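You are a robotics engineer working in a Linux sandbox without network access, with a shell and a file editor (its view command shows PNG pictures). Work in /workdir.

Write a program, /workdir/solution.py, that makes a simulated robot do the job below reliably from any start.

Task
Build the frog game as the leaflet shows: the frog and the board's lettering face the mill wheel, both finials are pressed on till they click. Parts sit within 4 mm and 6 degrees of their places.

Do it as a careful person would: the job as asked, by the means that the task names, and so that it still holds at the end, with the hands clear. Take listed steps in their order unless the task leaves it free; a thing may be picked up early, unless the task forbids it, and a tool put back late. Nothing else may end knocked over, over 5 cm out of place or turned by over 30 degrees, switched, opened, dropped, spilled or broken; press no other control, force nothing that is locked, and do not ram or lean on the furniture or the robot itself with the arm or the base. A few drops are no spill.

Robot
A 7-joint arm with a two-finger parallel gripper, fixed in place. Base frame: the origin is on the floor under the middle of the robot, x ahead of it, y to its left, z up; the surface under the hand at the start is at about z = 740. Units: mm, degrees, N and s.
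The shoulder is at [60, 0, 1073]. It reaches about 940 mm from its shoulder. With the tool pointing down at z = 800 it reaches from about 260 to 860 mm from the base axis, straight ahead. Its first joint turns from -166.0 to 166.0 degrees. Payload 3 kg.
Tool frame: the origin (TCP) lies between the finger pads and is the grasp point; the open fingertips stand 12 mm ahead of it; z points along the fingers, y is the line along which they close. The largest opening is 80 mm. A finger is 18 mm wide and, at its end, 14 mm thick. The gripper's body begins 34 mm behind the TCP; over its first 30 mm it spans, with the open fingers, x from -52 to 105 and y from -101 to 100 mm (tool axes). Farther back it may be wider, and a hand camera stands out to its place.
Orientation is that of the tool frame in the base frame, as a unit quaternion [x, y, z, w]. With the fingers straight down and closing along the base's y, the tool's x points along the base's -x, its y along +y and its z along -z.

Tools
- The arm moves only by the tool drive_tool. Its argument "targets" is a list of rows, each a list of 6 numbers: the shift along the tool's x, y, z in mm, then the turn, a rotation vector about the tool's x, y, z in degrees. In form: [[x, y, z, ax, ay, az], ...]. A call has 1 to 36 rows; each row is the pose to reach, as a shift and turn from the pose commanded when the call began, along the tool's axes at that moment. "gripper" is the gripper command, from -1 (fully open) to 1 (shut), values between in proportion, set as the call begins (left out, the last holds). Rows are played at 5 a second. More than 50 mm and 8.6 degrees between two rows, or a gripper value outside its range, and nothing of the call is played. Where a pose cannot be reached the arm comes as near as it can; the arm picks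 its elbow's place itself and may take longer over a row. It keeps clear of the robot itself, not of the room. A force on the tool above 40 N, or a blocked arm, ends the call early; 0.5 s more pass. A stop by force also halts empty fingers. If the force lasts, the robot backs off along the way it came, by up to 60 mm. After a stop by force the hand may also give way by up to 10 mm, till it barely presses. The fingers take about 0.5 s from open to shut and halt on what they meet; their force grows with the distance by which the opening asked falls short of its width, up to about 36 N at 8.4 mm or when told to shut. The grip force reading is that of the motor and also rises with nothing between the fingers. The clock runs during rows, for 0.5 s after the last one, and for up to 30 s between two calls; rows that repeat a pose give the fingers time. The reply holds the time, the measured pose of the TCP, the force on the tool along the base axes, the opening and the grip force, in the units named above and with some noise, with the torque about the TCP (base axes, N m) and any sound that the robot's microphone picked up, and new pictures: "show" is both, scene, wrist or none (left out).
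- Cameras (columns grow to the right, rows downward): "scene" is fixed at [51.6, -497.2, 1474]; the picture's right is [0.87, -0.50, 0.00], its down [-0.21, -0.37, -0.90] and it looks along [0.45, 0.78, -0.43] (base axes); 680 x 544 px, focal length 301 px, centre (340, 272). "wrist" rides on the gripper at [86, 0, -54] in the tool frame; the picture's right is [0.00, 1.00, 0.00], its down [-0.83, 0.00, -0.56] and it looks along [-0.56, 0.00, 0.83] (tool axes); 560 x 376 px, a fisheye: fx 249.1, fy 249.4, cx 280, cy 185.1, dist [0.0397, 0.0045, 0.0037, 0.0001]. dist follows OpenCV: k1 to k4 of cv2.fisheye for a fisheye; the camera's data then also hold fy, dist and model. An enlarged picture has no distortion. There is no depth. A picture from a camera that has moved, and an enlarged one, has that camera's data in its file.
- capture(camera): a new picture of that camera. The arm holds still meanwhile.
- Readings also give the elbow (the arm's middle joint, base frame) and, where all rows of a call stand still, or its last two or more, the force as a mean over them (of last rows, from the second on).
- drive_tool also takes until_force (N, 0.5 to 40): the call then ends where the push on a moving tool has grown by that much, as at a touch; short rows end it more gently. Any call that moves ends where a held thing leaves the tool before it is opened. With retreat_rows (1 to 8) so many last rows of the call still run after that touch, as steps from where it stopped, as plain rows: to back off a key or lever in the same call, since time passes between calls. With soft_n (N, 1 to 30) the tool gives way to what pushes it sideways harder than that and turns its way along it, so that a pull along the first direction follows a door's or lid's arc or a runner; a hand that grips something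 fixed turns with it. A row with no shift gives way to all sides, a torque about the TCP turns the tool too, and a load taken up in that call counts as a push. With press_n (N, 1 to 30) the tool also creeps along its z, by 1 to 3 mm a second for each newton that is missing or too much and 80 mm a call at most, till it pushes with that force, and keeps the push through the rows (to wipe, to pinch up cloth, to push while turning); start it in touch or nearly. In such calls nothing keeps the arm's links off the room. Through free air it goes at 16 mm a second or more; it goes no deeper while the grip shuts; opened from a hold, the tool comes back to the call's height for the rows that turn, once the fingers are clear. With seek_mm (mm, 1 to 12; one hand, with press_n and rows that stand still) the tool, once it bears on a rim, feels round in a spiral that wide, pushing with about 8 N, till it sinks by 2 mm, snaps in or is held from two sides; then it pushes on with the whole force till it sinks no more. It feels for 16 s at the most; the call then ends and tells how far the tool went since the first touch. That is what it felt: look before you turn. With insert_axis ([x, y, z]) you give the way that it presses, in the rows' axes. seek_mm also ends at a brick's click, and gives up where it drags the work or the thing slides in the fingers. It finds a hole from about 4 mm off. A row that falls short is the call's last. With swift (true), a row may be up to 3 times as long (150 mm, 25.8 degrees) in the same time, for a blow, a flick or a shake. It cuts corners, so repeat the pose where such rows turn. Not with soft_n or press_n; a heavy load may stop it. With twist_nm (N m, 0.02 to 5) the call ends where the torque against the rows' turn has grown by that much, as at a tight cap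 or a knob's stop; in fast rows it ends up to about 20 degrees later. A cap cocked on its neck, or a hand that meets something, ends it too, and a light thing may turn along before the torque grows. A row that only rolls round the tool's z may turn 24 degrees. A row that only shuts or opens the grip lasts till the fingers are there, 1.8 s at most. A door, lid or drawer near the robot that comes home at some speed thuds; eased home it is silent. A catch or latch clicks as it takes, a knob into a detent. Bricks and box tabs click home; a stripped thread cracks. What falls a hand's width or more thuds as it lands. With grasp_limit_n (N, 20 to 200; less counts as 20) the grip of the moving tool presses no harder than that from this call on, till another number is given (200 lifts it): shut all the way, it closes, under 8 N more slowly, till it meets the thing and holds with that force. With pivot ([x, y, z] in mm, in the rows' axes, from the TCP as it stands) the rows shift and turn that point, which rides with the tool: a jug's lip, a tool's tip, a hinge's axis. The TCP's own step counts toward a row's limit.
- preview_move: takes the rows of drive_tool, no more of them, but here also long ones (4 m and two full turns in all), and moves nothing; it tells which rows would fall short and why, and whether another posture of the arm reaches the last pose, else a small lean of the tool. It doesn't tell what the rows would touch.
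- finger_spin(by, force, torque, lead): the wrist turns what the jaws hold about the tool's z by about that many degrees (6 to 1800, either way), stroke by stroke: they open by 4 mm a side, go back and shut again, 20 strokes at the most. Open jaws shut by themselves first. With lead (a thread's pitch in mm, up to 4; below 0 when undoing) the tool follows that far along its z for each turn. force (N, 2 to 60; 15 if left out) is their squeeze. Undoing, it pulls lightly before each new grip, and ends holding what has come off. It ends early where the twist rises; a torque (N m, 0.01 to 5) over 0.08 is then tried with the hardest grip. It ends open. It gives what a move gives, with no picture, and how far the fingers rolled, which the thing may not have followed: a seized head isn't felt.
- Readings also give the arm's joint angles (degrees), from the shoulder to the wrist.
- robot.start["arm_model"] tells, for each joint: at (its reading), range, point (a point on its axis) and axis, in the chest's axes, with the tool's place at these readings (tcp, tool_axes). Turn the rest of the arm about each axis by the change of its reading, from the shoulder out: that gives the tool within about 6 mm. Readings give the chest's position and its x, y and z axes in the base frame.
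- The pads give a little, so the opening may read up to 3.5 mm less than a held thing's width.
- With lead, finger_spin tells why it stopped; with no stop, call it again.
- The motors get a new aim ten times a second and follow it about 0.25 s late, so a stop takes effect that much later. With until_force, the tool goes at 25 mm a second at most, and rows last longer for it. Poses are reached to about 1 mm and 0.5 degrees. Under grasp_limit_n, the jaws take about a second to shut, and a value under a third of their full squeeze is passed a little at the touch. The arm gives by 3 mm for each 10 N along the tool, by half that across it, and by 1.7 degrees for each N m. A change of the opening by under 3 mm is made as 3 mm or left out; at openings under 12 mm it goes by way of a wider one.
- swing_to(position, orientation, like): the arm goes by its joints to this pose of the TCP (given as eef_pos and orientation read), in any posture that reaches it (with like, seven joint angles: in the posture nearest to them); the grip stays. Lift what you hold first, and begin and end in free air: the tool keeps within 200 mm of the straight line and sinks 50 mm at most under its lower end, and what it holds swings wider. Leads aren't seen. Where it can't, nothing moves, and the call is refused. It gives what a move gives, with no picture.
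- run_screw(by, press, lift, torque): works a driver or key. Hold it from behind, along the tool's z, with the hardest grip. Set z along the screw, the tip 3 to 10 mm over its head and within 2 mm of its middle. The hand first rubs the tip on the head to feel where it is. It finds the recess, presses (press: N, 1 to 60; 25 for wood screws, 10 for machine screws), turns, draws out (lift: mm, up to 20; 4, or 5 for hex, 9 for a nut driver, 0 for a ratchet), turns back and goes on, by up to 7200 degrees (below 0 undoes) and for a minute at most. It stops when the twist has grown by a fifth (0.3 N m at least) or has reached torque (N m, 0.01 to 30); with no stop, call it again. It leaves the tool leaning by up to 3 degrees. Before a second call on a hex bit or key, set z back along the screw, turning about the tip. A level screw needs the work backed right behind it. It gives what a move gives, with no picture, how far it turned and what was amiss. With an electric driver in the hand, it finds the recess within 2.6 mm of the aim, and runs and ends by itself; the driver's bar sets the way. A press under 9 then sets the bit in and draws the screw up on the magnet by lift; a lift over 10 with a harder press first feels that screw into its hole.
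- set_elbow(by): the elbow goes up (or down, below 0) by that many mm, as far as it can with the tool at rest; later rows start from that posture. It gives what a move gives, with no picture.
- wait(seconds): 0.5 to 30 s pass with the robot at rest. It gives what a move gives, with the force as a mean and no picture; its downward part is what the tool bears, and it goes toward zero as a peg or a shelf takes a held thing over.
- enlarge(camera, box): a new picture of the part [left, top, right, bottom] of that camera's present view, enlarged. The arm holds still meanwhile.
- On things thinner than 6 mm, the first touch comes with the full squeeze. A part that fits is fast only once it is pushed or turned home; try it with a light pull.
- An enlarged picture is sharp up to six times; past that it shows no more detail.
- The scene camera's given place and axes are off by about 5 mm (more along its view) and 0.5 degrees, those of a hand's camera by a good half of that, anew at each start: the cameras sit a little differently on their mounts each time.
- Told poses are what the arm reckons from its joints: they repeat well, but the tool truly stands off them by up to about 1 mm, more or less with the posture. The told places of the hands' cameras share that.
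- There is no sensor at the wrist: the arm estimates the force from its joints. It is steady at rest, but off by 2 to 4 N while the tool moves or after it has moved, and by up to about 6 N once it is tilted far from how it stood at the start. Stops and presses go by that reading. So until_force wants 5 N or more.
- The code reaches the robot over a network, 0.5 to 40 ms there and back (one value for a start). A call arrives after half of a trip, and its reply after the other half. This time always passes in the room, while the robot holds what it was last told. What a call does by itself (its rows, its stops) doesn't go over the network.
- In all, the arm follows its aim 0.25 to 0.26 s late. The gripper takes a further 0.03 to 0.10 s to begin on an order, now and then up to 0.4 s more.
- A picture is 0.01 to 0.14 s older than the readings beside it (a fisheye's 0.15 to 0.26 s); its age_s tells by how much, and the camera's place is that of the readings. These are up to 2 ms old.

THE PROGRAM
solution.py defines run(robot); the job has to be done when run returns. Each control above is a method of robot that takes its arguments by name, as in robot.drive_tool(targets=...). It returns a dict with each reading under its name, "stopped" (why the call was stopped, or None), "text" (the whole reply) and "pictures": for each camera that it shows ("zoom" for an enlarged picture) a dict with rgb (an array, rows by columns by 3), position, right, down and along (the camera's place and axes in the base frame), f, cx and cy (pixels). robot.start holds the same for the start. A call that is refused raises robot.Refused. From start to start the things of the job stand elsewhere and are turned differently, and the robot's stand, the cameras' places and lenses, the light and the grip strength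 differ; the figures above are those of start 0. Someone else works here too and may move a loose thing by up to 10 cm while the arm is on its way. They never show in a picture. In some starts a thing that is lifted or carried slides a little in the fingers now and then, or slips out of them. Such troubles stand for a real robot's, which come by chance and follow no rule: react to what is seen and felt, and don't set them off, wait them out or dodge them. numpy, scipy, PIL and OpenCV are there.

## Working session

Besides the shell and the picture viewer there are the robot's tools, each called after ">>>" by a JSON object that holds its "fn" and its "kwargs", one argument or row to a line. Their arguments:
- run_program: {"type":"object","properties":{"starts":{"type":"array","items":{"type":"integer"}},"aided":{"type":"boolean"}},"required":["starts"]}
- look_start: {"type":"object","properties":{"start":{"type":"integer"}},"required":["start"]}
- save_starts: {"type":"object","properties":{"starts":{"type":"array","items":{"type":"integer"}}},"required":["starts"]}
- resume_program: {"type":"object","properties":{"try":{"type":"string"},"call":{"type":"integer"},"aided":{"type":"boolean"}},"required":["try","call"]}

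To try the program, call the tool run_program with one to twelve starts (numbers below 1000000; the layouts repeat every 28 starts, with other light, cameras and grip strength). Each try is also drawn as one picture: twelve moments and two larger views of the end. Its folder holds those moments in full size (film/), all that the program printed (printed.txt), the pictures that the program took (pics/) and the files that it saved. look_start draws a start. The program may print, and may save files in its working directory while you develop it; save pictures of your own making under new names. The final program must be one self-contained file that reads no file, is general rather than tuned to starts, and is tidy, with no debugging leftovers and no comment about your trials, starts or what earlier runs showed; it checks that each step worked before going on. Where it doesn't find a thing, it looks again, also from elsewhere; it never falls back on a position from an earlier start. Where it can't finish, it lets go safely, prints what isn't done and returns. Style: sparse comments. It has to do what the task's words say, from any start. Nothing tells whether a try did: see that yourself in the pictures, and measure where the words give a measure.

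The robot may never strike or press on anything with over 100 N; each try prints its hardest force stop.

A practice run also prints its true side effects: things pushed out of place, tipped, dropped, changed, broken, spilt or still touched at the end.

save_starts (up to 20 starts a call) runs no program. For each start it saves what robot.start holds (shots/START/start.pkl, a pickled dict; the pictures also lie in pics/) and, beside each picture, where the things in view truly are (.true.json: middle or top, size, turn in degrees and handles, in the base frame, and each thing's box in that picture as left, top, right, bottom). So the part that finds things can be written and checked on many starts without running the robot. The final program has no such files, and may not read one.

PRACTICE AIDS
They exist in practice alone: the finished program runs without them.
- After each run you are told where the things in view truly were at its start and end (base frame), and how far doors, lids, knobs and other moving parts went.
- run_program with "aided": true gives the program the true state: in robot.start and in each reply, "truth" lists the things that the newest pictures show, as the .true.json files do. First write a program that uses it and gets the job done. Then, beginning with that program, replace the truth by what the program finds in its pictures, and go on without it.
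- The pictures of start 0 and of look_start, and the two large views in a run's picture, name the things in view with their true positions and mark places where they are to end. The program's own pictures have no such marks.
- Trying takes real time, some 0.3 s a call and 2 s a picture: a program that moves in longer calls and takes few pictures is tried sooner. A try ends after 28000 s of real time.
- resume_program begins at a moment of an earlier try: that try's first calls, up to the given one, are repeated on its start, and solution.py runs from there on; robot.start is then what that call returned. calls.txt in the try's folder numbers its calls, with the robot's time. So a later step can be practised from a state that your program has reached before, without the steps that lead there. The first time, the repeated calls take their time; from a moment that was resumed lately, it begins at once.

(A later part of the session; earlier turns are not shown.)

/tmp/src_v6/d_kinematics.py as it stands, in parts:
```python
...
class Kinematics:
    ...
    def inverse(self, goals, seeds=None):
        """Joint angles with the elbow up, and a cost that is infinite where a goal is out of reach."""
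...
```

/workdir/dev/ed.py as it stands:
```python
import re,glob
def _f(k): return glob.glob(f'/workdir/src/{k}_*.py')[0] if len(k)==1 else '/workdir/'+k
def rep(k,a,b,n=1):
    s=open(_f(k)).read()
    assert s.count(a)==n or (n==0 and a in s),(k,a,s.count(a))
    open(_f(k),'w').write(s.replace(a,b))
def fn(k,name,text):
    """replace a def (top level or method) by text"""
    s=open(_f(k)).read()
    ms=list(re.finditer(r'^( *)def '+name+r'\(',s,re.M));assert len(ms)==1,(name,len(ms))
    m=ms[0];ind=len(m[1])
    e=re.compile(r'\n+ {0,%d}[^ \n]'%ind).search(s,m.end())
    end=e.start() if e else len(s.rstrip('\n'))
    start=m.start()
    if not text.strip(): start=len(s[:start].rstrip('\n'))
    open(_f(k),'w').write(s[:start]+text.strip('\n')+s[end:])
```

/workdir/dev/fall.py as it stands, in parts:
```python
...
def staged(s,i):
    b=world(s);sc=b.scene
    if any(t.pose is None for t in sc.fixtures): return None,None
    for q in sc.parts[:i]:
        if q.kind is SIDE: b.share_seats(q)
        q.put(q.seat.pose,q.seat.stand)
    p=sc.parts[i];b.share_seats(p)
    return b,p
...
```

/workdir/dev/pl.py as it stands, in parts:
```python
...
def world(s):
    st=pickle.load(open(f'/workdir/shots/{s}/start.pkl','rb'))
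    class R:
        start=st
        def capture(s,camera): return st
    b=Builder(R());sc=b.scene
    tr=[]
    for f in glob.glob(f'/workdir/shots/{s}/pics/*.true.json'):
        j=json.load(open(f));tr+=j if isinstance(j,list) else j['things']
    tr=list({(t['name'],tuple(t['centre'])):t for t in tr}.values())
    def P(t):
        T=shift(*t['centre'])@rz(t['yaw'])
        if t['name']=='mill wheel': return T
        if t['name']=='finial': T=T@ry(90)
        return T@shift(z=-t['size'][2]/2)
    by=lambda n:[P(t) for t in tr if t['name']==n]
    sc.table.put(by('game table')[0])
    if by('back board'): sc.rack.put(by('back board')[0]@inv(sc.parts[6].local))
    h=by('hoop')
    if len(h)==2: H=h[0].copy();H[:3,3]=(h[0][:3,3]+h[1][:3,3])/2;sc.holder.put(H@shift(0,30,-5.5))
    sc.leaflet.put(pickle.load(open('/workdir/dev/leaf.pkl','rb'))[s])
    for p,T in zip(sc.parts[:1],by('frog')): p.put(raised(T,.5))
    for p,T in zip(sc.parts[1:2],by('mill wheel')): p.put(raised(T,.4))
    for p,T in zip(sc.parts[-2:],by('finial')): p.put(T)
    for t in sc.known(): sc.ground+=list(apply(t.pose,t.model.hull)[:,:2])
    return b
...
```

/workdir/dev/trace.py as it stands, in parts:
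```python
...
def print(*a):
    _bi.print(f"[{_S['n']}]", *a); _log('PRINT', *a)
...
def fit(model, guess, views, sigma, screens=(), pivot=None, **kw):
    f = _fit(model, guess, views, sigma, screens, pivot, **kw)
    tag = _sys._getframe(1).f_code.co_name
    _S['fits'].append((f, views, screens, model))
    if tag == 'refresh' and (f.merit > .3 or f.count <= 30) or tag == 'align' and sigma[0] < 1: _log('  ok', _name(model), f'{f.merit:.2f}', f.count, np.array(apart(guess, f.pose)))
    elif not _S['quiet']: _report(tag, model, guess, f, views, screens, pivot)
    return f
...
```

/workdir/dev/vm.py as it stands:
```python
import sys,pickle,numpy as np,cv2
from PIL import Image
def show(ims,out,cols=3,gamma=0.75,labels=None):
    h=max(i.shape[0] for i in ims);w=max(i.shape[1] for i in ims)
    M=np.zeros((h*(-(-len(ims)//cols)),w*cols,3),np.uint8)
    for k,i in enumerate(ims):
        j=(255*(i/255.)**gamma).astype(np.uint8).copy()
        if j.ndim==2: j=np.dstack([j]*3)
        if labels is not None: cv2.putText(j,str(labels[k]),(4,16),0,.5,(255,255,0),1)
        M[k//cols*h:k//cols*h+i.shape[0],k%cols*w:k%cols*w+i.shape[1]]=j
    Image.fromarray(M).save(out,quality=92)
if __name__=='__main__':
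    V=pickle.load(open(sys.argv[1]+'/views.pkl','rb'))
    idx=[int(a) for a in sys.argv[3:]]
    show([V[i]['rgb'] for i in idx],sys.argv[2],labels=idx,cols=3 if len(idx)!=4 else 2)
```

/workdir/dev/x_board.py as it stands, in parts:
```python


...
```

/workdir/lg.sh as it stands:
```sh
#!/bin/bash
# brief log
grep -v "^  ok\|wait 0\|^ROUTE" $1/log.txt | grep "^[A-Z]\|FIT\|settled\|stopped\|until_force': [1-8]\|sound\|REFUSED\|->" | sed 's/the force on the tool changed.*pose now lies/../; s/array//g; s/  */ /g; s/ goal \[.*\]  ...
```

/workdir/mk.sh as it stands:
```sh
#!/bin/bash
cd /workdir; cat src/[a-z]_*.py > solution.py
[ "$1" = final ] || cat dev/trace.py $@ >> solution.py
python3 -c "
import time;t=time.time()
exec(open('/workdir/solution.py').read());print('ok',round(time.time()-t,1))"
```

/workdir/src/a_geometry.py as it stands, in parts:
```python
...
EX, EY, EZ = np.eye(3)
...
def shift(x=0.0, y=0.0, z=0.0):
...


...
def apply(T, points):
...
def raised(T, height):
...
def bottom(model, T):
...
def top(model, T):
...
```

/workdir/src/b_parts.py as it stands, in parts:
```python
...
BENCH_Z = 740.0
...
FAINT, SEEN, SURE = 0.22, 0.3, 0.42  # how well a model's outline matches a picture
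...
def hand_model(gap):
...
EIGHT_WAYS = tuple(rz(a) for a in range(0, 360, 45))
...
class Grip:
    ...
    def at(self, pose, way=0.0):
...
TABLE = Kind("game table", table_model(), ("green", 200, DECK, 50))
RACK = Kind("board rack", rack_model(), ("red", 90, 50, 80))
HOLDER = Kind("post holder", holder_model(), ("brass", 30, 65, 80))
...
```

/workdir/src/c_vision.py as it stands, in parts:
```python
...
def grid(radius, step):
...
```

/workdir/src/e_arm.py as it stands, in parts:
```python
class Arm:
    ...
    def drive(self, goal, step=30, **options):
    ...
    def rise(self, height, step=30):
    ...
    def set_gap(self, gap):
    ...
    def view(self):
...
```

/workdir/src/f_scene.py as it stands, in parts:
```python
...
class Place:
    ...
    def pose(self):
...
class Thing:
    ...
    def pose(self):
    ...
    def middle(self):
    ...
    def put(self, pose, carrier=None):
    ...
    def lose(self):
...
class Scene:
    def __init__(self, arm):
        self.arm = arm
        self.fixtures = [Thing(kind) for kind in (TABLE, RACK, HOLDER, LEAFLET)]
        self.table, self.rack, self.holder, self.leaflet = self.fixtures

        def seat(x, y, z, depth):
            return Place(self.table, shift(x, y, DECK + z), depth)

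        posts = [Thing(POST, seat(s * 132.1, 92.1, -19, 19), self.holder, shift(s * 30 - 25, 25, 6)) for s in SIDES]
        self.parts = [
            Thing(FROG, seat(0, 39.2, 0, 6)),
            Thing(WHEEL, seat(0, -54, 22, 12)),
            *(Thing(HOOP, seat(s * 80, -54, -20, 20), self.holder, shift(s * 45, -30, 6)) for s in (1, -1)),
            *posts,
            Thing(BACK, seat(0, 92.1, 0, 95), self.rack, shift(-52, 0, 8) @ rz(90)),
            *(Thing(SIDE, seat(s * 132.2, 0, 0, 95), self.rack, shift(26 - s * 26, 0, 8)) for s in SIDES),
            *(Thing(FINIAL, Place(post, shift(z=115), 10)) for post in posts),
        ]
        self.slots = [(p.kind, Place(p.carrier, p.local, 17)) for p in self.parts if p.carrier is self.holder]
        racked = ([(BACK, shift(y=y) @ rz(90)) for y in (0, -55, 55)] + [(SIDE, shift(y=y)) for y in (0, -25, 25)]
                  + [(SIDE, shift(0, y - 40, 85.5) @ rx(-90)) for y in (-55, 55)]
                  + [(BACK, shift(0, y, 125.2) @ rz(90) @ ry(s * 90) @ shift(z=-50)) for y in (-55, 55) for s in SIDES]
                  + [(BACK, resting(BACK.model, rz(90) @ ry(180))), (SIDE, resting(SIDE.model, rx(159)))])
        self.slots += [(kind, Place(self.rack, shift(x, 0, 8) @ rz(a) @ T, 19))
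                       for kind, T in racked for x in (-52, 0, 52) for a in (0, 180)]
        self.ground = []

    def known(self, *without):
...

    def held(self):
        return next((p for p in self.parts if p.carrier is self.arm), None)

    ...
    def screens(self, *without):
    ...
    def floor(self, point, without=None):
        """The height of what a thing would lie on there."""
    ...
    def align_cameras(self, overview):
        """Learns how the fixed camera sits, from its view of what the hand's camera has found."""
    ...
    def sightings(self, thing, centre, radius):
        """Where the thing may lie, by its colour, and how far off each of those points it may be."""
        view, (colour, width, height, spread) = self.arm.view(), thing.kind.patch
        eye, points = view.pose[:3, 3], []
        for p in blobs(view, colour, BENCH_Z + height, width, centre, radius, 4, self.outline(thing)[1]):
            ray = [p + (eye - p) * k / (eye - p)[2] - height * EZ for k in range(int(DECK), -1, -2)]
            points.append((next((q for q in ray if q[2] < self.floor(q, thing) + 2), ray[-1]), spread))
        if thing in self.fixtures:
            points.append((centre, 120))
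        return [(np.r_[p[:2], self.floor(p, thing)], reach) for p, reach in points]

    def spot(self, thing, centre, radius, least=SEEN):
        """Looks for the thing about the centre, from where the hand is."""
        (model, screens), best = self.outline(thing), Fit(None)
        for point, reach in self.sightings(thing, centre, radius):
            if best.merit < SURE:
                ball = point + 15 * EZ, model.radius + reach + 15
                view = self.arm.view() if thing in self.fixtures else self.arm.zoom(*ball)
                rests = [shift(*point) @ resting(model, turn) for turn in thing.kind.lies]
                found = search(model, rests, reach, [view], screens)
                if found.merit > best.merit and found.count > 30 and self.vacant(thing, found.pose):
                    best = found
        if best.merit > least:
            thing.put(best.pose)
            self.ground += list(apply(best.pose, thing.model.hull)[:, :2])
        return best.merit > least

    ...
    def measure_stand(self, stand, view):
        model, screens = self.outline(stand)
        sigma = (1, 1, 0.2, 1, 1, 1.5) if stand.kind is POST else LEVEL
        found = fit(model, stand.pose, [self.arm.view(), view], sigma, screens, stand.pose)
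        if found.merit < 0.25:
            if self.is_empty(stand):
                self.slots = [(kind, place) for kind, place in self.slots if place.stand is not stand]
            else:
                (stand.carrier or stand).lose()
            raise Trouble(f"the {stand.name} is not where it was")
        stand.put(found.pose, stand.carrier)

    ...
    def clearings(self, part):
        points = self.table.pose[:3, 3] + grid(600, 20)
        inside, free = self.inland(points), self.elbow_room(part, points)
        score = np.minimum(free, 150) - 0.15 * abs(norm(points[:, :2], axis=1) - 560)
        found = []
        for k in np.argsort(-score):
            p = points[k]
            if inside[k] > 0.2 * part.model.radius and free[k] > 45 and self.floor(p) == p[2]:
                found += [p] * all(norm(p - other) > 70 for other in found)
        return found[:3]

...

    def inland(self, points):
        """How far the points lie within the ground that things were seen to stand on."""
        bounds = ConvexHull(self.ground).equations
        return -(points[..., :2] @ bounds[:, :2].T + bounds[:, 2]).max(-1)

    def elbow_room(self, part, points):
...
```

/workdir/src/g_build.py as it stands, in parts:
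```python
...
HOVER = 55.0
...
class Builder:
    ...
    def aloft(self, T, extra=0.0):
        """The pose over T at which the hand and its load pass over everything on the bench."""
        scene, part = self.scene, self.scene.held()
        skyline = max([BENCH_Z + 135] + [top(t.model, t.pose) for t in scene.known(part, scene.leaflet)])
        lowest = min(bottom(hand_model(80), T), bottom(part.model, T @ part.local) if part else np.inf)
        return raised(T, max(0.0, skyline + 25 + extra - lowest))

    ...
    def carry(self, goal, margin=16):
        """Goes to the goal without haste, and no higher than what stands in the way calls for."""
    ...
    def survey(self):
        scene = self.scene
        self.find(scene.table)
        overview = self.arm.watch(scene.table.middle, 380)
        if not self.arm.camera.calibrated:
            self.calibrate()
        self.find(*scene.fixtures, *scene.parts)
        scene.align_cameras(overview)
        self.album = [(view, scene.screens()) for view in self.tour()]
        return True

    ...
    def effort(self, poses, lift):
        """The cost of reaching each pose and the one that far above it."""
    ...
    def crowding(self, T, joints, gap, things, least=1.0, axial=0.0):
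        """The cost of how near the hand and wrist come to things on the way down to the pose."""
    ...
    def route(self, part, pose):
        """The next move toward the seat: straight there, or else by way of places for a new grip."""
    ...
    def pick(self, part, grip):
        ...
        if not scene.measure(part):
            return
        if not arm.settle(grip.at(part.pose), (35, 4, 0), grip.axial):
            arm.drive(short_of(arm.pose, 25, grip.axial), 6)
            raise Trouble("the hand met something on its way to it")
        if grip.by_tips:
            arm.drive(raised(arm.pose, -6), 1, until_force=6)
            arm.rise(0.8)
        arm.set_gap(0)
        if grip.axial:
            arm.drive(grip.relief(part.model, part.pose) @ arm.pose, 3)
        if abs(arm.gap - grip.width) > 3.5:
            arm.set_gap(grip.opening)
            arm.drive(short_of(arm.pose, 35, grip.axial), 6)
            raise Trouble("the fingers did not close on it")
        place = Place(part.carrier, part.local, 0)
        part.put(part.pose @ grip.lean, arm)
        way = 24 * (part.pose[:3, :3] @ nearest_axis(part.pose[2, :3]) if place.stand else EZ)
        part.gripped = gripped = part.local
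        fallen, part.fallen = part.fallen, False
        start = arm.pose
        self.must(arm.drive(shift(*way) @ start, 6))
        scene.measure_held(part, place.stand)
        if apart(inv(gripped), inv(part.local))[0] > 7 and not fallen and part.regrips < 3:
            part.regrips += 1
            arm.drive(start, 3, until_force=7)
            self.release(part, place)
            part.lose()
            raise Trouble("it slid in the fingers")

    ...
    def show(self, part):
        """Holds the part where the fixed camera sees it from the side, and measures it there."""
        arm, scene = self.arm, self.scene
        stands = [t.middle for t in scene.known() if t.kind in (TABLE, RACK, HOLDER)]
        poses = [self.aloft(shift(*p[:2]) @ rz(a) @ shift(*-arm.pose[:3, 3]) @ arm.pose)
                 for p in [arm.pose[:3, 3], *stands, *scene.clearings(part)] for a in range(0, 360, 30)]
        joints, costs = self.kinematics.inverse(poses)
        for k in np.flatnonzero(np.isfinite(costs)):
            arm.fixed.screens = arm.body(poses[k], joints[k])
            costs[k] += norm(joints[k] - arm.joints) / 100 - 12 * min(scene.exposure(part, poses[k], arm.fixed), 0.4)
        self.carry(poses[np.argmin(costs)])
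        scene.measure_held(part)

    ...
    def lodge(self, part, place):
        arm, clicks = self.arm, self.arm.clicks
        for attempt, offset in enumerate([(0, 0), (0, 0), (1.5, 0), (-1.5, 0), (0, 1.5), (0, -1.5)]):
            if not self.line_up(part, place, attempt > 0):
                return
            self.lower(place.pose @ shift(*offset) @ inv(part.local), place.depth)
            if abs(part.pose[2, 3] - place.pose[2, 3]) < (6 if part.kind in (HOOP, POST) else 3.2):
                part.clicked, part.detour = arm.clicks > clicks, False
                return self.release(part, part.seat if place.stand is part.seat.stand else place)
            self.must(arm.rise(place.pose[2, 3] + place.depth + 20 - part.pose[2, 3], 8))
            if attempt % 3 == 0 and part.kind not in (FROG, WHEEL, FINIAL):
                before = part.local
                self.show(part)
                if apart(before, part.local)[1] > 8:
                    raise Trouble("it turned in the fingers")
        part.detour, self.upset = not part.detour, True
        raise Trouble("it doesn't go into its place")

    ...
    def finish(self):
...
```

>>> {"fn": "run_program", "kwargs": {
  "starts": [60,61],
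  "aided": true
}}

```text
start 60: the program ran to its end; ended at 637 s after 498 calls; force stops 0; side effects: fg back is still touched; picture: runs/035_start60/film.png
truly, at the start (base frame, mm): game table middle [297.0, 618.0, 791.0], turned 139.0 degrees; corner post middle [514.0, 499.0, 808.0], turned -20.0 degrees; hoop middle [504.0, 444.0, 779.0], turned -20.0 degrees; corner post middle [570.0, 479.0, 808.0], turned -20.0 degrees; hoop middle [588.0, 413.0, 779.0], turned -20.0 degrees; back board middle [30.0, 825.0, 807.0], turned 40.0 degrees; side board middle [64.0, 785.0, 794.0], turned -50.0 degrees; side board middle [97.0, 746.0, 794.0], turned -50.0 degrees; frog middle [352.0, 372.0, 777.0], turned 138.0 degrees; mill wheel middle [331.0, 296.0, 754.0], turned -43.0 degrees; finial middle [504.0, 314.0, 754.0], turned 152.0 degrees; finial middle [416.0, 227.0, 754.0], turned 120.0 degrees
truly, at the end (base frame, mm): game table middle [297.0, 618.0, 791.0], turned 139.0 degrees; corner post middle [337.0, 462.0, 853.0], turned -131.0 degrees; hoop middle [504.0, 444.0, 779.0], turned -20.0 degrees; corner post middle [137.0, 634.0, 853.0], turned 139.0 degrees; hoop middle [588.0, 413.0, 779.0], turned -20.0 degrees; back board middle [71.0, 524.0, 1110.0], turned 137.0 degrees; side board middle [64.0, 787.0, 794.0], turned -49.0 degrees; side board middle [98.0, 748.0, 794.0], turned -49.0 degrees; frog middle [352.0, 372.0, 777.0], turned 138.0 degrees; mill wheel middle [331.0, 296.0, 754.0], turned -43.0 degrees; finial middle [504.0, 314.0, 754.0], turned 152.0 degrees; finial middle [416.0, 227.0, 754.0], turned 120.0 degrees
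[188] back board: it slipped out of the fingers
[348] back board: it doesn't go into its place
[413] back board: it doesn't go into its place
[458] back board: the game table is not where it was
[468] back board: the game table is not where it was
[478] back board: the game table is not where it was
[488] back board: the game table is not where it was
[498] back board: the game table is not where it was
[498] GAVE UP back board
[498] table.pose[:3, 3] + grid(600, 20)
             ~~~~~~~~~~~~~~~^^^^^^^
TypeError: 'NoneType' object is not subscriptable

[498] end 637s real 928s cpu 109s

start 61: the program ran to its end; ended at 1035 s after 651 calls; force stops 0; side effects: fg back on the floor; fg side2 was dropped, not set down; fg back was dropped, not set down; picture: runs/035_start61/film.png
truly, at the start (base frame, mm): game table middle [297.0, 533.0, 791.0], turned 44.0 degrees; corner post middle [599.0, 424.0, 808.0], turned -48.0 degrees; hoop middle [565.0, 380.0, 779.0], turned -48.0 degrees; corner post middle [639.0, 379.0, 808.0], turned -48.0 degrees; hoop middle [625.0, 312.0, 779.0], turned -48.0 degrees; back board middle [132.0, 762.0, 807.0], turned 24.0 degrees; side board middle [153.0, 715.0, 794.0], turned -66.0 degrees; side board middle [174.0, 667.0, 794.0], turned -66.0 degrees; frog middle [519.0, 481.0, 777.0], turned 72.0 degrees; mill wheel middle [555.0, 68.0, 754.0], turned -87.0 degrees; finial middle [515.0, 166.0, 754.0], turned 154.0 degrees; finial middle [676.0, 237.0, 754.0], turned 165.0 degrees; board rack middle [153.0, 715.0, 753.0], turned -66.0 degrees
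truly, at the end (base frame, mm): game table middle [297.0, 533.0, 791.0], turned 44.0 degrees; corner post middle [138.0, 507.0, 853.0], turned 44.0 degrees; hoop middle [565.0, 380.0, 779.0], turned -48.0 degrees; corner post middle [328.0, 691.0, 853.0], turned 44.0 degrees; hoop middle [625.0, 312.0, 779.0], turned -48.0 degrees; back board middle [-41.0, 270.0, 31.0], turned -173.0 degrees; side board middle [187.0, 599.0, 784.0], turned -44.0 degrees; side board middle [302.0, 742.0, 748.0], turned 29.0 degrees; frog middle [519.0, 481.0, 777.0], turned 72.0 degrees; mill wheel middle [555.0, 68.0, 754.0], turned -87.0 degrees; finial middle [515.0, 166.0, 754.0], turned 154.0 degrees; finial middle [676.0, 237.0, 754.0], turned 165.0 degrees; board rack middle [146.0, 711.0, 753.0], turned -61.0 degrees; leaflet middle [624.0, 667.0, 873.0], turned -35.0 degrees
[125] corner post: it slid in the fingers
[190] back board: it slipped out of the fingers
[351] back board: it doesn't go into its place
[358] back board: the board rack is not where it was
[365] back board: the board rack is not where it was
[379] back board: the board rack is not where it was
[390] back board: the board rack is not where it was
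[401] back board: the board rack is not where it was
[412] back board: the board rack is not where it was
[412] GAVE UP back board
[437] side board: the board rack is not where it was
[448] side board: the board rack is not where it was
[459] side board: it is not where it was
[488] side board: it slipped out of the fingers
[529] side board: there is no way to get at it
[529] GAVE UP side board
[536] side board: it is not where it was
[565] side board: it slipped out of the fingers
[608] side board: there is no way to get at it
[641] side board: there is no way to get at it
[641] GAVE UP side board
[651] Not done: frog, mill wheel, hoop, hoop, back board, side board, side board, finial, finial.
[651] end 1035s real 1449s cpu 317s
```

```bash
cd /workdir && cat lb.sh fv.sh; cat > lf.sh <<'E'
#!/bin/bash
# log from the first forced drop on, condensed: lf.sh run from to
awk -v a=${2:-0} -v b=${3:-99999} '/^  #/{n=substr($1,2)+0} /^FORCED/{on=1} (on||a>0)&&n>=a&&n<=b{print n":"$0}' $1/log.txt | grep -v ":  ok\|settled\|confirm\|INSPECT\|ROUTE\| align \| search \|best_of" | grep -v ":  #.*\(wait\|swing\|{} \|'until_force': 9}.*g [0-9.]* *$\)" | sed 's/  */ /g; s/ board//; s/measure/m/' | cut -c1-${4:-150}
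E
chmod +x lf.sh; ./lf.sh runs/035_start60 0 460
```

```text
#!/bin/bash
./lg.sh $1 200 | grep "^[A-Z]\|best_of\|spot_in\|->\|force': [1-8]\|measure \|stopped" | sed 's/stopped in row.*/STOP/; s/side board//; s/corner post//; s/mill wheel//; s/back board//; s/ q=[0-9.]*\// /; s/ d \[[^]]*\]//; s/drive [0-9]* //; s/.until_force.: //' | sed -E 's/-> \(([0-9.]+), \(([^)]*)\), \(([^)]*)\), \([^)]*\),/-> \1 \2 \3/' | awk '/^[A-Z_]+( [a-z]*)? ?$/{printf "%s ",$1;next}{print}' | cut -c1-${2:-150}
#!/bin/bash
d=$1; shift; fs=""; for i in "$@"; do fs="$fs $d/f$(printf %03d $i).jpg"; done
python3 - $fs <<'P'
import sys,cv2
sys.path.insert(0,'/workdir/dev')
from vm import show
f=sys.argv[1:]
show([cv2.imread(x)[...,::-1] for x in f],'/workdir/v/a.jpg',min(3,len(f)) if len(f)!=4 else 2,labels=[x[-7:-4] for x in f])
P
187:FORCED back 16 22
188: #188 239s drive 2 {'gripper': -1.0} [187.8, 617.7, 1034.8] F [2.4, 0.7, -1.2] g 80.0 
188:PRINT back: it slipped out of the fingers
188:LOOK_IN_SLOTS back
188:LOOK_FOR_NEWS back
214: FIT68 rest back q=0.25 n=981 [206. 586. 814.] 74/90 d [ 0.2 2.1 -0.1 0. -0. 2.2] tr [-1.4 -3. 4.1] 72/86
217: FIT69 m_stand game table q=0.64 n=1424 [298. 619. 791.] 139/0 d [ 0.2 0.1 -0. -0. -0. 0. ] tr [-0.6 -1. 0. ] 139/0
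217:READ_BOARD back
227: FIT72 refresh mill wheel q=0.24 n=58 [333. 300. 754.] 137/0 d [ 0.9 3.5 -0. 0. 0. 0.7] tr [-2.1 -4.2 -0.2] -43/0
247: -> (7.8, array([-75.6, 0. , 92.8]), array([ 0.58, 0. , -0.81]), array([-1., 0., -1.]), 36, 'AX42', 'game table', array([237., 549., 810.])) 0.5s
247:PICK back
254: #254 324s drive 13 {'gripper': np.float64(0.1)} [230.6, 473.6, 853.4] F [0.9, -1.1, 0.0] g 36.3 
255: FIT76 m back q=0.63 n=1344 [206. 584. 818.] 72/86 d [-0. -0.2 -0. 0.1 -0.1 -0. ] tr [-1.1 -0.7 -0.1] 72/86
255: FIT77 rest back q=0.22 n=1332 [206. 585. 814.] 74/90 d [0.2 1.8 0.2 0. 0. 2.2] tr [-1.4 -2.5 3.9] 72/86
255: FIT78 m back q=0.68 n=313 [206. 584. 818.] 72/86 d [ 0.2 -0.2 0. -0. 0.1 0. ] tr [-1.3 -0.5 -0.1] 72/86
260: #260 330s drive 2 {'gripper': 1.0} [218.5, 496.8, 814.3] F [1.9, -3.3, 6.9] g 20.7 
264: FIT79 m_held back q=0.07 n=286 [224. 572. 797.] 64/53 d [ 0. 0. 0. -0.1 0.1 0.2] tr [-36.9 39.3 125.8] 54/49
264: -> (0.0, array([-98.5, 133.4, 127.4]), array([ 0.59, -0.01, -0.81]), array([-1., 0., -1.]), 0, 0.0, 'game table', array([237., 549., 810.])) 0.0s
264:LODGE back
271: FIT80 m_stand game table q=0.55 n=774 [298. 620. 791.] 139/0 d [ 0.4 -0.7 -0.1 0. -0. -0. ] tr [-0.8 -1.7 0.1] 139/0
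271: FIT81 m_held back q=0.18 n=821 [245. 541. 976.] 139/2 d [19.1 0.7 5.2 -0.3 -1.4 0.5] tr [-86. -99.2 52.7] 139/11
271:SLID from 0.14 n=849 True
279: #279 362s drive 36 {'until_force': 7} [214.9, 393.2, 946.6] F [0.8, 2.0, 1.2] g 7.8 
280:SHOW back
282: FIT82 m_held back q=0.18 n=804 [255. 534. 981.] 140/4 d [22.5 -0.4 -0.2 -0.1 4.3 -0.7] tr [-104.7 -82.6 70.1] 139/9
282:SLID from 0.13 n=849 True
289: FIT83 m_stand game table q=0.59 n=541 [298. 620. 791.] 139/0 d [-0.3 -0.1 -0.1 -0. 0. -0. ] tr [-1.1 -1.6 0.1] 139/0
289: FIT84 m_held back q=0.18 n=796 [252. 536. 982.] 139/1 d [18.7 0.2 -6.3 -0.3 0.9 -0. ] tr [-116. -71.2 79.5] 138/14
289:SLID from 0.15 n=838 True
297: #297 385s drive 36 {'until_force': 7} [189.0, 417.1, 969.0] F [1.4, 3.0, -1.3] g 7.8 
298: #298 386s drive 1 {'until_force': 7} [188.9, 416.9, 967.7] F [1.1, 2.1, -0.3] g 7.8 
301: FIT85 m_stand game table q=0.57 n=508 [298. 620. 791.] 139/0 d [-0.2 -0.2 -0. -0. 0. 0. ] tr [-1.4 -1.7 0.2] 139/0
301: FIT86 m_held back q=0.13 n=801 [238. 550. 990.] 139/0 d [-0. -0.2 0. 0.2 -0. -0. ] tr [-114.9 -72.8 80.4] 138/15
309: #309 402s drive 36 {'until_force': 7} [187.5, 417.6, 967.8] F [0.5, 1.6, -0.3] g 7.8 
312: FIT87 m_stand game table q=0.57 n=520 [298. 619. 791.] 139/0 d [-0.2 0.3 -0.2 -0. 0. -0. ] tr [-1.3 -1.3 0.4] 139/0
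312: FIT88 m_held back q=0.13 n=753 [238. 550. 988.] 139/0 d [-0. 0.3 0. -0.5 -0.1 0.3] tr [-114.9 -71.5 80.8] 138/14
320: #320 419s drive 36 {'until_force': 7} [190.2, 416.0, 967.3] F [0.8, 1.7, -0.5] g 7.8 
321:SHOW back
323: FIT89 m_held back q=0.17 n=777 [249. 540. 990.] 139/1 d [18.9 0. -0.1 -0.1 -1.2 -0.1] tr [-124.4 -62.8 91.2] 138/14
323:SLID from 0.13 n=801 True
327: FIT90 m_stand game table q=0.54 n=500 [298. 620. 791.] 139/0 d [ 0.2 -0.2 0.1 -0. -0. 0. ] tr [-1.3 -1.6 0.3] 139/0
327: FIT91 m_held back q=0.16 n=781 [238. 550. 989.] 139/0 d [ 0.2 0.1 0.1 -0.1 -0.2 0. ] tr [-126. -62.6 89.7] 138/13
335: #335 439s drive 36 {'until_force': 7} [177.9, 425.8, 980.1] F [0.6, -1.1, -1.6] g 7.8 
336: #336 440s drive 1 {'until_force': 7} [178.2, 425.9, 978.6] F [1.3, 0.9, -1.6] g 7.8 
339: FIT92 m_stand game table q=0.55 n=500 [298. 619. 791.] 139/0 d [-0. 0.2 -0.1 -0. -0. -0. ] tr [-1.2 -1.4 0.3] 139/0
339: FIT93 m_held back q=0.17 n=756 [255. 534. 987.] 140/3 d [ 14.7 -0.2 -10.7 -0.3 2.7 -0.4] tr [-143.2 -47.2 90.8] 138/13
339:SLID from 0.16 n=781 True
347: #347 457s drive 36 {'until_force': 7} [165.9, 439.0, 980.4] F [1.8, 2.2, -0.3] g 7.8 
348:PRINT back: it doesn't go into its place
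348: -> (2.5, array([-16.6, 132.1, 176.8]), array([ 0.65, -0.04, -0.75]), array([-1., 0., -1.]), 0, 0.0, 'board rack', array([111., 894., 873.])) 2.6s
348:LODGE back
353: FIT94 m_stand stand q=0.41 n=476 [ 64. 786. 790.] -50/0 d [-0.4 0. -0.3 -0. -0. 0. ] tr 
353: FIT95 m_held back q=0.04 n=606 [ 63. 855. 935.] 31/91 d [-0. 0. 0. -0.1 -0.1 -0.1] tr [ 10.4 -160.2 -54.4] -146/77
358: #358 474s drive 7 {'until_force': 9} [59.8, 679.1, 938.7] F [0.5, 0.9, -1.2] g 8.2 stopped in row 4: the force on the tool changed by as much as 
359:SHOW back
361: FIT96 m_held back q=0.05 n=497 [ 66. 856. 1060.] -135/90 d [-0. -0.1 -0. 0.2 0.1 0.1] tr [ 9.3 -161.2 -38.7] -148/78
368: FIT97 m_stand stand q=0.42 n=475 [ 64. 787. 790.] -50/0 d [-0.6 0.7 -0.1 -0. -0. 0.1] tr 
368: FIT98 m_held back q=0.05 n=605 [ 65. 856. 920.] 23/90 d [-0.3 0.1 0.4 0. 0.1 0.1] tr [ 10.3 -162.1 -39.1] -147/79
373: #373 486s drive 4 {'until_force': 9} [61.3, 679.0, 936.3] F [-2.5, -0.7, 2.0] g 8.2 stopped in row 3: the force on the tool changed by as much as
376: FIT99 m_stand stand q=0.41 n=475 [ 64. 788. 790.] -49/0 d [-0.1 0.1 -0.1 -0. -0. 0. ] tr 
376: FIT100 m_held back q=0.05 n=605 [ 64. 857. 919.] -13/90 d [-0. 0. -0. -0. -0. -0.] tr [ 10.8 -162. -38.3] -145/79
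381: #381 490s drive 4 {'until_force': 9} [61.8, 680.8, 935.3] F [0.1, 2.8, 0.6] g 8.2 stopped in row 3: the force on the tool changed by as much as w
384: FIT101 m_stand stand q=0.40 n=477 [ 65. 788. 790.] -49/0 d [-0.1 0.2 -0.1 -0. -0. 0. ] tr 
384: FIT102 m_held back q=0.05 n=606 [ 65. 857. 916.] -80/90 d [-0.1 0.1 -0. -0.2 -0.1 -0.4] tr [ 10.7 -161.4 -35.1] -147/79
389: #389 494s drive 4 {'until_force': 9} [61.9, 680.3, 934.9] F [0.4, -0.6, 0.9] g 8.2 stopped in row 3: the force on the tool changed by as much as 
390:SHOW back
392: FIT103 m_held back q=0.05 n=497 [ 69. 858. 1060.] -132/89 d [-0. -0.1 -0. 0.2 0. 0.2] tr [ 9.4 -161.2 -36.1] -148/79
399: FIT104 m_stand stand q=0.41 n=475 [ 65. 788. 790.] -49/0 d [ 0.1 0.3 0. -0. -0. 0.1] tr 
399: FIT105 m_held back q=0.04 n=606 [ 65. 858. 917.] -11/90 d [-0.3 -0.4 -0. -0.2 0. 0.1] tr [ 10.8 -161.8 -36.4] -147/80
404: #404 506s drive 4 {'until_force': 9} [60.8, 680.6, 934.7] F [0.4, 0.0, 1.7] g 8.2 stopped in row 3: the force on the tool changed by as much as w
407: FIT106 m_stand stand q=0.40 n=476 [ 65. 788. 790.] -49/0 d [-0.2 0.5 0.1 -0. -0. 0. ] tr 
407: FIT107 m_held back q=0.05 n=605 [ 66. 857. 919.] 114/90 d [-0. -0. -0. 0.1 0. 0.1] tr [ 10.4 -161.4 -37.9] -149/79
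412: #412 510s drive 4 {'until_force': 9} [62.1, 681.4, 934.4] F [-1.8, -1.6, 2.1] g 8.2 stopped in row 3: the force on the tool changed by as much as
413:PRINT back: it doesn't go into its place
413: -> (0.1, array([-16.6, 132.1, 176.7]), array([ 0.65, -0.04, -0.75]), array([-1., 0., -1.]), 0, 0.0, 'game table', array([238., 550., 809.])) 0.0s
413:LODGE back
418: FIT108 m_stand game table q=0.55 n=410 [299. 619. 791.] 139/0 d [-0.3 -0.2 0.2 0. -0. 0. ] tr [-1.6 -1.3 0.1] 139/0
418: FIT109 m_held back q=0.18 n=737 [252. 537. 988.] 139/0 d [ 14.4 -0.1 -11. -0.1 0.2 -0.2] tr [-126.9 -61.5 97.8] 137/11
418:SLID from 0.16 n=714 True
426: #426 531s drive 36 {'until_force': 7} [151.3, 450.7, 982.0] F [0.3, -0.2, 0.0] g 8.2 
427:SHOW back
429: FIT110 m_held back q=0.17 n=716 [253. 537. 991.] 139/1 d [19. -0. -5.9 -0.2 1.2 -0. ] tr [-141.4 -48.6 104.7] 137/11
429:SLID from 0.14 n=737 True
436: FIT111 m_stand game table q=0.54 n=308 [298. 619. 791.] 139/0 d [ 0.2 0. 0. -0. -0. 0.1] tr [-1.4 -1.4 0.1] 139/0
436: FIT112 m_held back q=0.18 n=696 [254. 536. 990.] 139/1 d [ 14.1 -0.2 -11.4 0.2 1.1 -0.3] tr [-156. -35.8 106.6] 137/12
436:SLID from 0.17 n=716 True
444: #444 552s drive 36 {'until_force': 7} [124.6, 475.0, 992.3] F [1.6, 1.6, 0.0] g 8.2 
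447: FIT113 m_stand game table q=0.39 n=114 [299. 620. 791.] 139/0 d [-0.2 -0.7 -0. 0. -0. 0.1] tr [-2. -1.9 0.1] 139/0
447: FIT114 m_held back q=0.16 n=679 [250. 538. 977.] 139/1 d [21.1 0.2 -3.9 0.3 -0.6 0.4] tr [-164.8 -25.9 121.9] 137/13
447:SLID from 0.16 n=696 True
454: #454 569s drive 36 {'until_force': 7} [110.0, 487.4, 1003.7] F [1.3, 1.4, -1.6] g 8.2 
457: FIT115 m_stand game table q=0.00 n=0 [299. 620. 791.] 139/0 d [ 0. -0. 0. -0. -0. 0.] tr [-2. -1.9 0.1] 139/0
457:PRINT back: the game table is not where it was
457:LOOK_BY_COLOUR game table
```

```bash
cd /workdir && ./lf.sh runs/035_start61 0 262 130 | tail -9; echo ...; ./lf.sh runs/035_start61 413 660 130 | grep -v "LOOK_\|refresh\|gripper\|rest "; cat runs/03[012]_start*/log.txt | grep "measure_held" | sed -E 's/.*measure_held ([a-z]+).* q=[0-9.]*\/([0-9.]*) n=([0-9]*).*/\1 \2 \3/' | sort -k2 -n | head -24 | tr '\n' ';'
```

```text
222: FIT73 m_stand game table q=0.61 n=1793 [297. 533. 791.] 44/0 d [ 0.4 0.5 -0.1 -0. -0. 0. ] tr [ 0.1 -0.1 0.1] 44/0
222:READ_BOARD back
249: -> (4.0, array([ 19. , -0. , 104.3]), array([-0.09, 0. , -1. ]), array([-1., -0., 0.]), 26, 'AX14', 'game table', array([233.
249:PICK back
256: #256 329s drive 6 {'gripper': np.float64(0.36)} [189.4, 641.8, 901.8] F [-0.2, -0.9, 1.9] g 25.8 
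257: FIT76 m back q=0.60 n=1290 [161. 668. 808.] 29/35 d [-0. 0. -0. 0. 0. 0.] tr [ 0.6 -0.4 0.1] 29/35
257: FIT77 rest back q=0.09 n=1041 [160. 667. 807.] 31/0 d [-1.4 -1. 0. 0. 0. -0.5] tr [2. 0.6 1. ] 29/35
257: FIT78 m back q=0.60 n=297 [161. 668. 808.] 29/35 d [-0.4 -0.3 0. 0. 0. 0. ] tr [ 0.9 -0.1 0.1] 29/35
262: #262 336s drive 2 {'gripper': 1.0} [184.8, 653.6, 850.8] F [0.1, 0.6, 4.5] g 8.0 
...
414: #414 649s drive 17 {'until_force': 7} [-247.2, 494.8, 837.3] F [-1.1, -1.2, -1.3] g 8.0 
424: FIT205 m_stand game table q=0.62 n=1798 [297. 533. 791.] 44/0 d [ 0.5 0. 0.4 -0. -0. 0.1] tr [-0.1 0.1 -0.1] 44/0
424: -> (0.6, array([ 0., 12., 58.]), array([ 0. , 0.14, -0.99]), array([-0., -1., -0.]), 22, 0.0, 'game table', array([202., 441.
424:PICK side
435: FIT212 m_stand stand q=0.25 n=738 [146. 712. 790.] -61/0 d [ 1.6 -1.5 0. 0. 0. -0.1] tr 
435:PRINT side: the board rack is not where it was
440: -> (0.9, array([ 0., 12., 58.]), array([ 0. , 0.41, -0.91]), array([0., 1., 0.]), 22, 0.0, 'game table', array([202., 441., 8
440:PICK side
446: FIT227 m_stand stand q=0.04 n=694 [-212. 512. 790.] -135/0 d [ 0.1 1. -0. -0. 0. 0.1] tr 
446:PRINT side: the board rack is not where it was
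451: -> (0.6, array([ 0., 12., 58.]), array([ 0. , 0.14, -0.99]), array([-0., -1., -0.]), 22, 0.0, 'game table', array([202., 441.
451:PICK side
457: FIT238 m_stand stand q=0.26 n=748 [146. 712. 790.] -61/0 d [ 0.9 -0.6 -0.6 0. -0. -0.1] tr 
457: FIT239 m side q=0.15 n=192 [171. 666. 794.] -62/0 d [ 0.4 -0.8 -0. 0. 0. -0.2] tr [-0. -6. 0.4] -61/8
457:PRINT side: it is not where it was
468: FIT240 spot_in_slot side q=0.62 n=582 [170. 661. 794.] -61/8 d [-0.8 -0.9 0.6 0.2 2.5 0.1] tr [ 0.7 -1. 0.3] -61/8
468: FIT241 spot_in_slot side q=0.21 n=534 [171. 662. 793.] 119/7 d [-1.1 0.9 0.1 -1.5 1.2 0.4] tr [ 0.4 -2.5 0.5] -61/8
468: FIT242 spot_in_slot side q=0.63 n=582 [170. 661. 794.] -61/8 d [-0.8 0. 0.5 0.2 2.5 0.1] tr [ 0.8 -1. 0.3] -61/8
468: FIT243 spot_in_slot side q=0.24 n=562 [171. 663. 794.] 119/7 d [-1.1 0.1 0.1 -1.6 1.1 0.4] tr [ 0.1 -2.6 -0.2] -61/8
468: FIT244 spot_in_slot side q=0.62 n=582 [170. 661. 794.] -61/8 d [-0.8 -0.1 0.6 0.1 2.5 0.1] tr [ 0.8 -1. 0.3] -61/8
468: FIT245 spot_in_slot side q=0.23 n=584 [171. 663. 793.] 119/7 d [-1.1 -0.6 0.1 0.2 0.9 0.1] tr [ 0.1 -2.9 0.6] -61/8
468: FIT246 spot_in_slot side q=0.17 n=523 [156. 659. 775.] -61/147 d [-0. -0.4 -0. 0.4 1. 0.4] tr [14.9 0.5 18.9] -61/8
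468: FIT247 spot_in_slot side q=0.21 n=617 [176. 670. 776.] 118/145 d [-0.8 0.1 -0.2 -0.7 -0.4 -0.3] tr [ -5. -10. 17.7] -61/8
468: -> (0.9, array([ 0., 12., 58.]), array([ 0., 0., -1.]), array([ 0., -1., -0.]), 22, 0.0, 'game table', array([202., 441., 810
468:PICK side
474: FIT248 m_stand stand q=0.46 n=796 [145. 711. 790.] -61/0 d [ 0.3 0.2 -0.1 -0. 0.1 0. ] tr 
474: FIT249 m side q=0.69 n=207 [170. 661. 794.] -61/8 d [-0.2 -0.2 -0. -0.1 -0. -0.1] tr [ 0.6 -0.5 0.4] -61/8
482: FIT250 m_held side q=0.79 n=142 [172. 657. 817.] -61/8 d [-0.1 0.8 -0.1 0.1 0.1 -0.3] tr [ 1.2 -0.2 -0.1] -61/8
482: -> (0.0, array([ 0.4, 12.5, 57.4]), array([-0., 0., -1.]), array([-0., -1., -0.]), 0, 0.0, 'game table', array([202., 441., 8
482:LODGE side
487:FORCED side 12 21
488:PRINT side: it slipped out of the fingers
520: FIT256 m_stand game table q=0.61 n=1794 [297. 533. 791.] 44/0 d [ 0.1 0.2 -0.1 -0. -0. 0. ] tr [-0. -0.1 0. ] 44/0
520: -> None 24.6s
520:NUDGE side
528: FIT259 m side q=0.62 n=688 [314. 719. 759.] -52/159 d [ 0. -0. 0.1 0. 0. -0. ] tr [ 1.7 -0.3 4.1] -52/159
528: FIT261 m side q=0.82 n=176 [316. 721. 759.] -52/159 d [ 1.7 1.2 0. -0. 0. 0. ] tr [ 0.1 -1.5 4.1] -52/159
528:PRINT side: there is no way to get at it
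528:PRINT GAVE UP side
528:LET_GO
528: -> (0.4, array([ 0., 12., 58.]), array([ 0., 0., -1.]), array([-0., -1., -0.]), 22, 0.0, 'game table', array([392., 625., 810
528:PICK side
534: FIT262 m_stand stand q=0.40 n=552 [146. 712. 789.] -61/0 d [ 0.2 -0.5 -0.1 -0. -0. 0.4] tr 
534: FIT263 m side q=0.25 n=192 [146. 710. 793.] -62/0 d [ 0.7 -1.3 -0. 0. 0. -0.8] tr [14.5 3.6 0.7] -61/8
534:PRINT side: it is not where it was
545: FIT264 spot_in_slot side q=0.68 n=600 [160. 714. 794.] -61/8 d [-0.8 0.2 1.2 0.2 2.3 -0. ] tr [ 0.7 -0.5 -0.1] -61/8
545: FIT265 spot_in_slot side q=0.20 n=532 [157. 713. 794.] 120/7 d [0.2 0.1 0.2 2.9 0.7 0.4] tr [4.1 1.3 0.2] -61/8
545: FIT266 spot_in_slot side q=0.45 n=464 [152. 710. 792.] -61/7 d [ 0.3 0.8 -0.3 -1.3 1.1 -0. ] tr [8.8 4.4 2. ] -61/8
545: FIT267 spot_in_slot side q=0.16 n=592 [160. 715. 793.] 120/7 d [-0.5 -0.8 0.2 0.3 0.8 0.7] tr [ 0.9 -0.9 0.8] -61/8
545: FIT268 spot_in_slot side q=0.68 n=600 [160. 714. 794.] -61/8 d [-0.8 1.1 1.2 0. 2.3 -0. ] tr [ 0.7 -0.4 -0.1] -61/8
545: FIT269 spot_in_slot side q=0.19 n=562 [149. 708. 794.] 120/7 d [0.2 0.1 0.2 2.7 0.9 0.3] tr [11.9 5.6 -0.5] -61/8
545: FIT270 spot_in_slot side q=0.20 n=547 [149. 715. 774.] -61/150 d [-0.1 -0.3 0.1 0.1 1.2 0.3] tr [12.2 -0.6 20.2] -61/8
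545: FIT271 spot_in_slot side q=0.22 n=565 [166. 724. 776.] 119/146 d [-0.6 0.6 -0.3 1.2 0.3 0. ] tr [ -5.1 -10. 18.4] -61/8
545: -> (0.7, array([ 0., 12., 58.]), array([ 0., 0., -1.]), array([-0., -1., -0.]), 22, 0.0, 'game table', array([392., 625., 810
545:PICK side
551: FIT272 m_stand stand q=0.64 n=606 [155. 716. 790.] -61/0 d [ 0.1 0. -0.1 -0. 0.1 0.1] tr 
551: FIT273 m side q=0.73 n=208 [160. 714. 794.] -61/8 d [-0.2 -0.2 0. -0. -0. 0.1] tr [ 0.7 -0.1 0. ] -61/8
559: FIT274 m_held side q=0.86 n=149 [162. 711. 818.] -61/8 d [-0. -0.1 -0.1 0. 0.1 0.1] tr [ 1.3 -0.6 -0.8] -61/8
559: -> (0.0, array([ 0.3, 12.5, 57.6]), array([-0., 0., -1.]), array([-0., -1., -0.]), 0, 0.0, 'game table', array([392., 625., 8
559:LODGE side
564:FORCED side 7 21
565:PRINT side: it slipped out of the fingers
599: FIT280 m_stand game table q=0.62 n=1798 [297. 533. 791.] 44/0 d [-0.2 0.1 -0. 0. 0. -0. ] tr [ 0.2 -0.1 0.1] 44/0
599:NUDGE side
607: FIT283 m side q=0.69 n=952 [302. 743. 749.] 66/88 d [ 0. 0. 0.1 0.3 0.2 -0. ] tr [ 0. -0.9 -0.8] 29/90
607: FIT285 m side q=0.77 n=236 [302. 743. 749.] 66/88 d [0.1 0.1 0. 0. 0. 0. ] tr [-0.1 -1. -0.8] 29/90
607:PRINT side: there is no way to get at it
637:NUDGE side
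640: FIT291 m side q=0.64 n=952 [302. 743. 749.] 71/87 d [-0.1 -0.2 -0.3 1.4 0.9 -0. ] tr [-0.1 -1.1 -0.7] 29/90
640: FIT293 m side q=0.72 n=236 [302. 743. 749.] 71/87 d [ 0. -0.1 0. 0. 0. 0. ] tr [-0.1 -1.1 -0.7] 29/90
640:PRINT side: there is no way to get at it
640:PRINT GAVE UP side
640:LET_GO
643: FIT294 m_stand game table q=0.62 n=1803 [297. 533. 791.] 44/0 d [-0.1 -0. 0.1 0. 0. -0. ] tr [ 0.2 -0. -0. ] 44/0
643:LET_GO
651:PRINT Not done: frog, mill wheel, hoop, hoop, back, side board, side board, finial, finial.
651:PRINT end 1035s real 1449s cpu 317s
corner 0.20 261;corner 0.21 185;corner 0.21 185;corner 0.22 185;finial 0.30 114;corner 0.31 418;corner 0.32 430;frog 0.32 403;hoop 0.32 118;finial 0.34 223;finial 0.34 258;hoop 0.34 126;finial 0.35 119;back 0.36 218;corner 0.36 185;finial 0.36 244;finial 0.36 268;finial 0.37 118;frog 0.37 343;corner 0.38 186;finial 0.38 254;frog 0.38 232;frog 0.38 351;hoop 0.38 109;
```

```bash
cd /workdir && cat > /tmp/e.py <<'E'
import sys,re; sys.path.insert(0,'/workdir/dev')
from ed import *
rep('g','''        arm.set_gap(0)
        if grip.axial:
''','''        arm.set_gap(0)
        gripped = inv(arm.pose) @ part.pose @ grip.lean
        if grip.axial:
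''')
rep('g','''        part.put(part.pose @ grip.lean, arm)
''','''        part.put(arm.pose @ gripped, arm)
''')
rep('g','''        part.gripped = gripped = part.local
        fallen, part.fallen = part.fallen, False
        start = arm.pose
''','''        start, fallen = arm.pose, part.fallen
        part.gripped, part.fallen = gripped, False
''')
rep('g','''        part.detour, self.upset = not''','''        if part.detour:
            self.let_go()
        part.detour, self.upset = not''')
rep('g','''        skyline = max([BENCH_Z + 135] + [top(t.model, t.pose) for t in scene.known(part, scene.leaflet)])
''','''        unseen = BENCH_Z + (205 if scene.table.pose is None else 135)
        skyline = max([unseen, *(top(t.model, t.pose) for t in scene.known(part, scene.leaflet))])
''')
rep('g','''        scene.align_cameras(overview)
''','''        scene.ground = ConvexHull(np.vstack([apply(T, model.hull)[:, :2] for model, T in scene.screens()]))
        scene.align_cameras(overview)
''')
fn('g','let_go','''    def seek_ground(self, part):
        """Takes the held part over a free spot of the bench, or else over one of the stands."""
        arm, scene = self.arm, self.scene
        spots = [*scene.clearings(part), *(np.r_[t.middle[:2], BENCH_Z + 200] for t in scene.stands())]
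        foot = np.r_[part.middle[:2], bottom(part.model, part.pose)]
        poses = [shift(*p) @ turn @ shift(*-foot) @ arm.pose for p in spots for turn in EIGHT_WAYS]
        for T, joints, cost in zip(poses, *self.effort(poses, HOVER)):
            if cost + self.crowding(T, joints, arm.gap + 15, scene.screens(part)) < np.inf:
                return self.carry(self.aloft(T))

    def let_go(self):
        """Sets down what the hand still holds, by feel."""
        arm, part = self.arm, self.scene.held()
        if part:
            with suppress(Trouble, arm.robot.Refused):
                self.seek_ground(part)
        if self.scene.held():
            arm.drive(raised(arm.pose, BENCH_Z - bottom(hand_model(round(arm.gap)), arm.pose)), 4, until_force=7)
            arm.set_gap(arm.gap + 15)
            part.lose()
            arm.rise(HOVER, 15)''')
rep('g','''        stands = [t.middle for t in scene.known() if t.kind in (TABLE, RACK, HOLDER)]
''','''        spots = [arm.pose[:3, 3], *(t.middle for t in scene.stands()), *scene.clearings(part)]
''')
rep('g','for p in [arm.pose[:3, 3], *stands, *scene.clearings(part)] for','for p in spots for')
rep('f','''        self.ground = []
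''','''        self.ground = None  # the part of the bench that things were seen to stand on
''')
rep('f','''    def held(self):''','''    def stands(self):
        return [t for t in self.known(self.leaflet) if t in self.fixtures]

    def held(self):''')
rep('f','''            self.ground += list(apply(best.pose, thing.model.hull)[:, :2])
''','')
rep('f','''            points.append((centre, 120))
''','''            points = [(p, reach) for p, reach in [*points, (centre, 120)] if self.inland(p) > -100]
''')
fn('f','inland','''    def inland(self, points):
        """How far the points lie within the known ground."""
        if self.ground is None:
            return np.full(points.shape[:-1], np.inf)
        return -(points[..., :2] @ self.ground.equations[:, :2].T + self.ground.equations[:, 2]).max(-1)''')
rep('f','''        points = self.table.pose[:3, 3] + grid(600, 20)
''','''        points = np.r_[(self.ground.min_bound + self.ground.max_bound) / 2, 0] + grid(600, 20)
''')
rep('f','''            p = points[k]
            if inside[k] > 0.2 * part.model.radius and free[k] > 45 and self.floor(p) == p[2]:
                found += [p] * all(norm(p - other) > 70 for other in found)
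''','''            if inside[k] > 0.2 * part.model.radius and free[k] > 45:
                p = points[k] + self.floor(points[k]) * EZ
                if p[2] < BENCH_Z + 5 and all(norm(p - other) > 70 for other in found):
                    found.append(p)
''')
rep('f','''        found = fit(model, stand.pose, [self.arm.view(), view], sigma, screens, stand.pose)
        if found.merit < 0.25:
''','''        views = [self.arm.view(), view]
        found = fit(model, stand.pose, views, sigma, screens, stand.pose)
        if found.merit < SEEN and model is not stand.model:
            bare = fit(stand.model, stand.pose, views, sigma, self.screens(stand), stand.pose)
            found = max(found, bare, key=lambda f: f.merit * (f.count > 60))
        if found.merit < 0.25 and found.count:
''')
rep('dev/pl.py','''    for t in sc.known(): sc.ground+=list(apply(t.pose,t.model.hull)[:,:2])''','''    sc.ground=ConvexHull(np.vstack([apply(T, model.hull)[:, :2] for model, T in sc.screens()]))''')
rep('lf.sh','best_of"','best_of\\|spot_in\\|refresh\\| rest "')
E
python3 /tmp/e.py && ./mk.sh dev/x_board.py; grep -h "^CAL" runs/03[012]_*/log.txt | sed -E 's/.*\] \[(.*)\].*/\1/' | awk '{print $3}' | sort -n | sed -n '1p;$p'; cd dev; python3 - <<'E'
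from fall import *
b,p=staged(4,6);arm=b.arm;mv=b.route(p,p.pose)
arm.pose=mv.grip.at(p.pose);p.put(p.pose,arm);arm.pose=raised(arm.pose,124);arm.gap=8;arm.joints=b.kinematics.inverse([arm.pose])[0][0]
def f(P,**o): arm.pose=P[-1];print(len(P),P[-1][:3,3],o);return True
arm.follow=f;b.scene.table.lose();b.finish()
E
```

```text
[0] ok 1.3
738.66
740.59Traceback (most recent call last):
  File "<stdin>", line 5, in <module>
  File "<string>", line 663, in finish
  File "<string>", line 636, in let_go
AttributeError: 'R' object has no attribute 'Refused'
```

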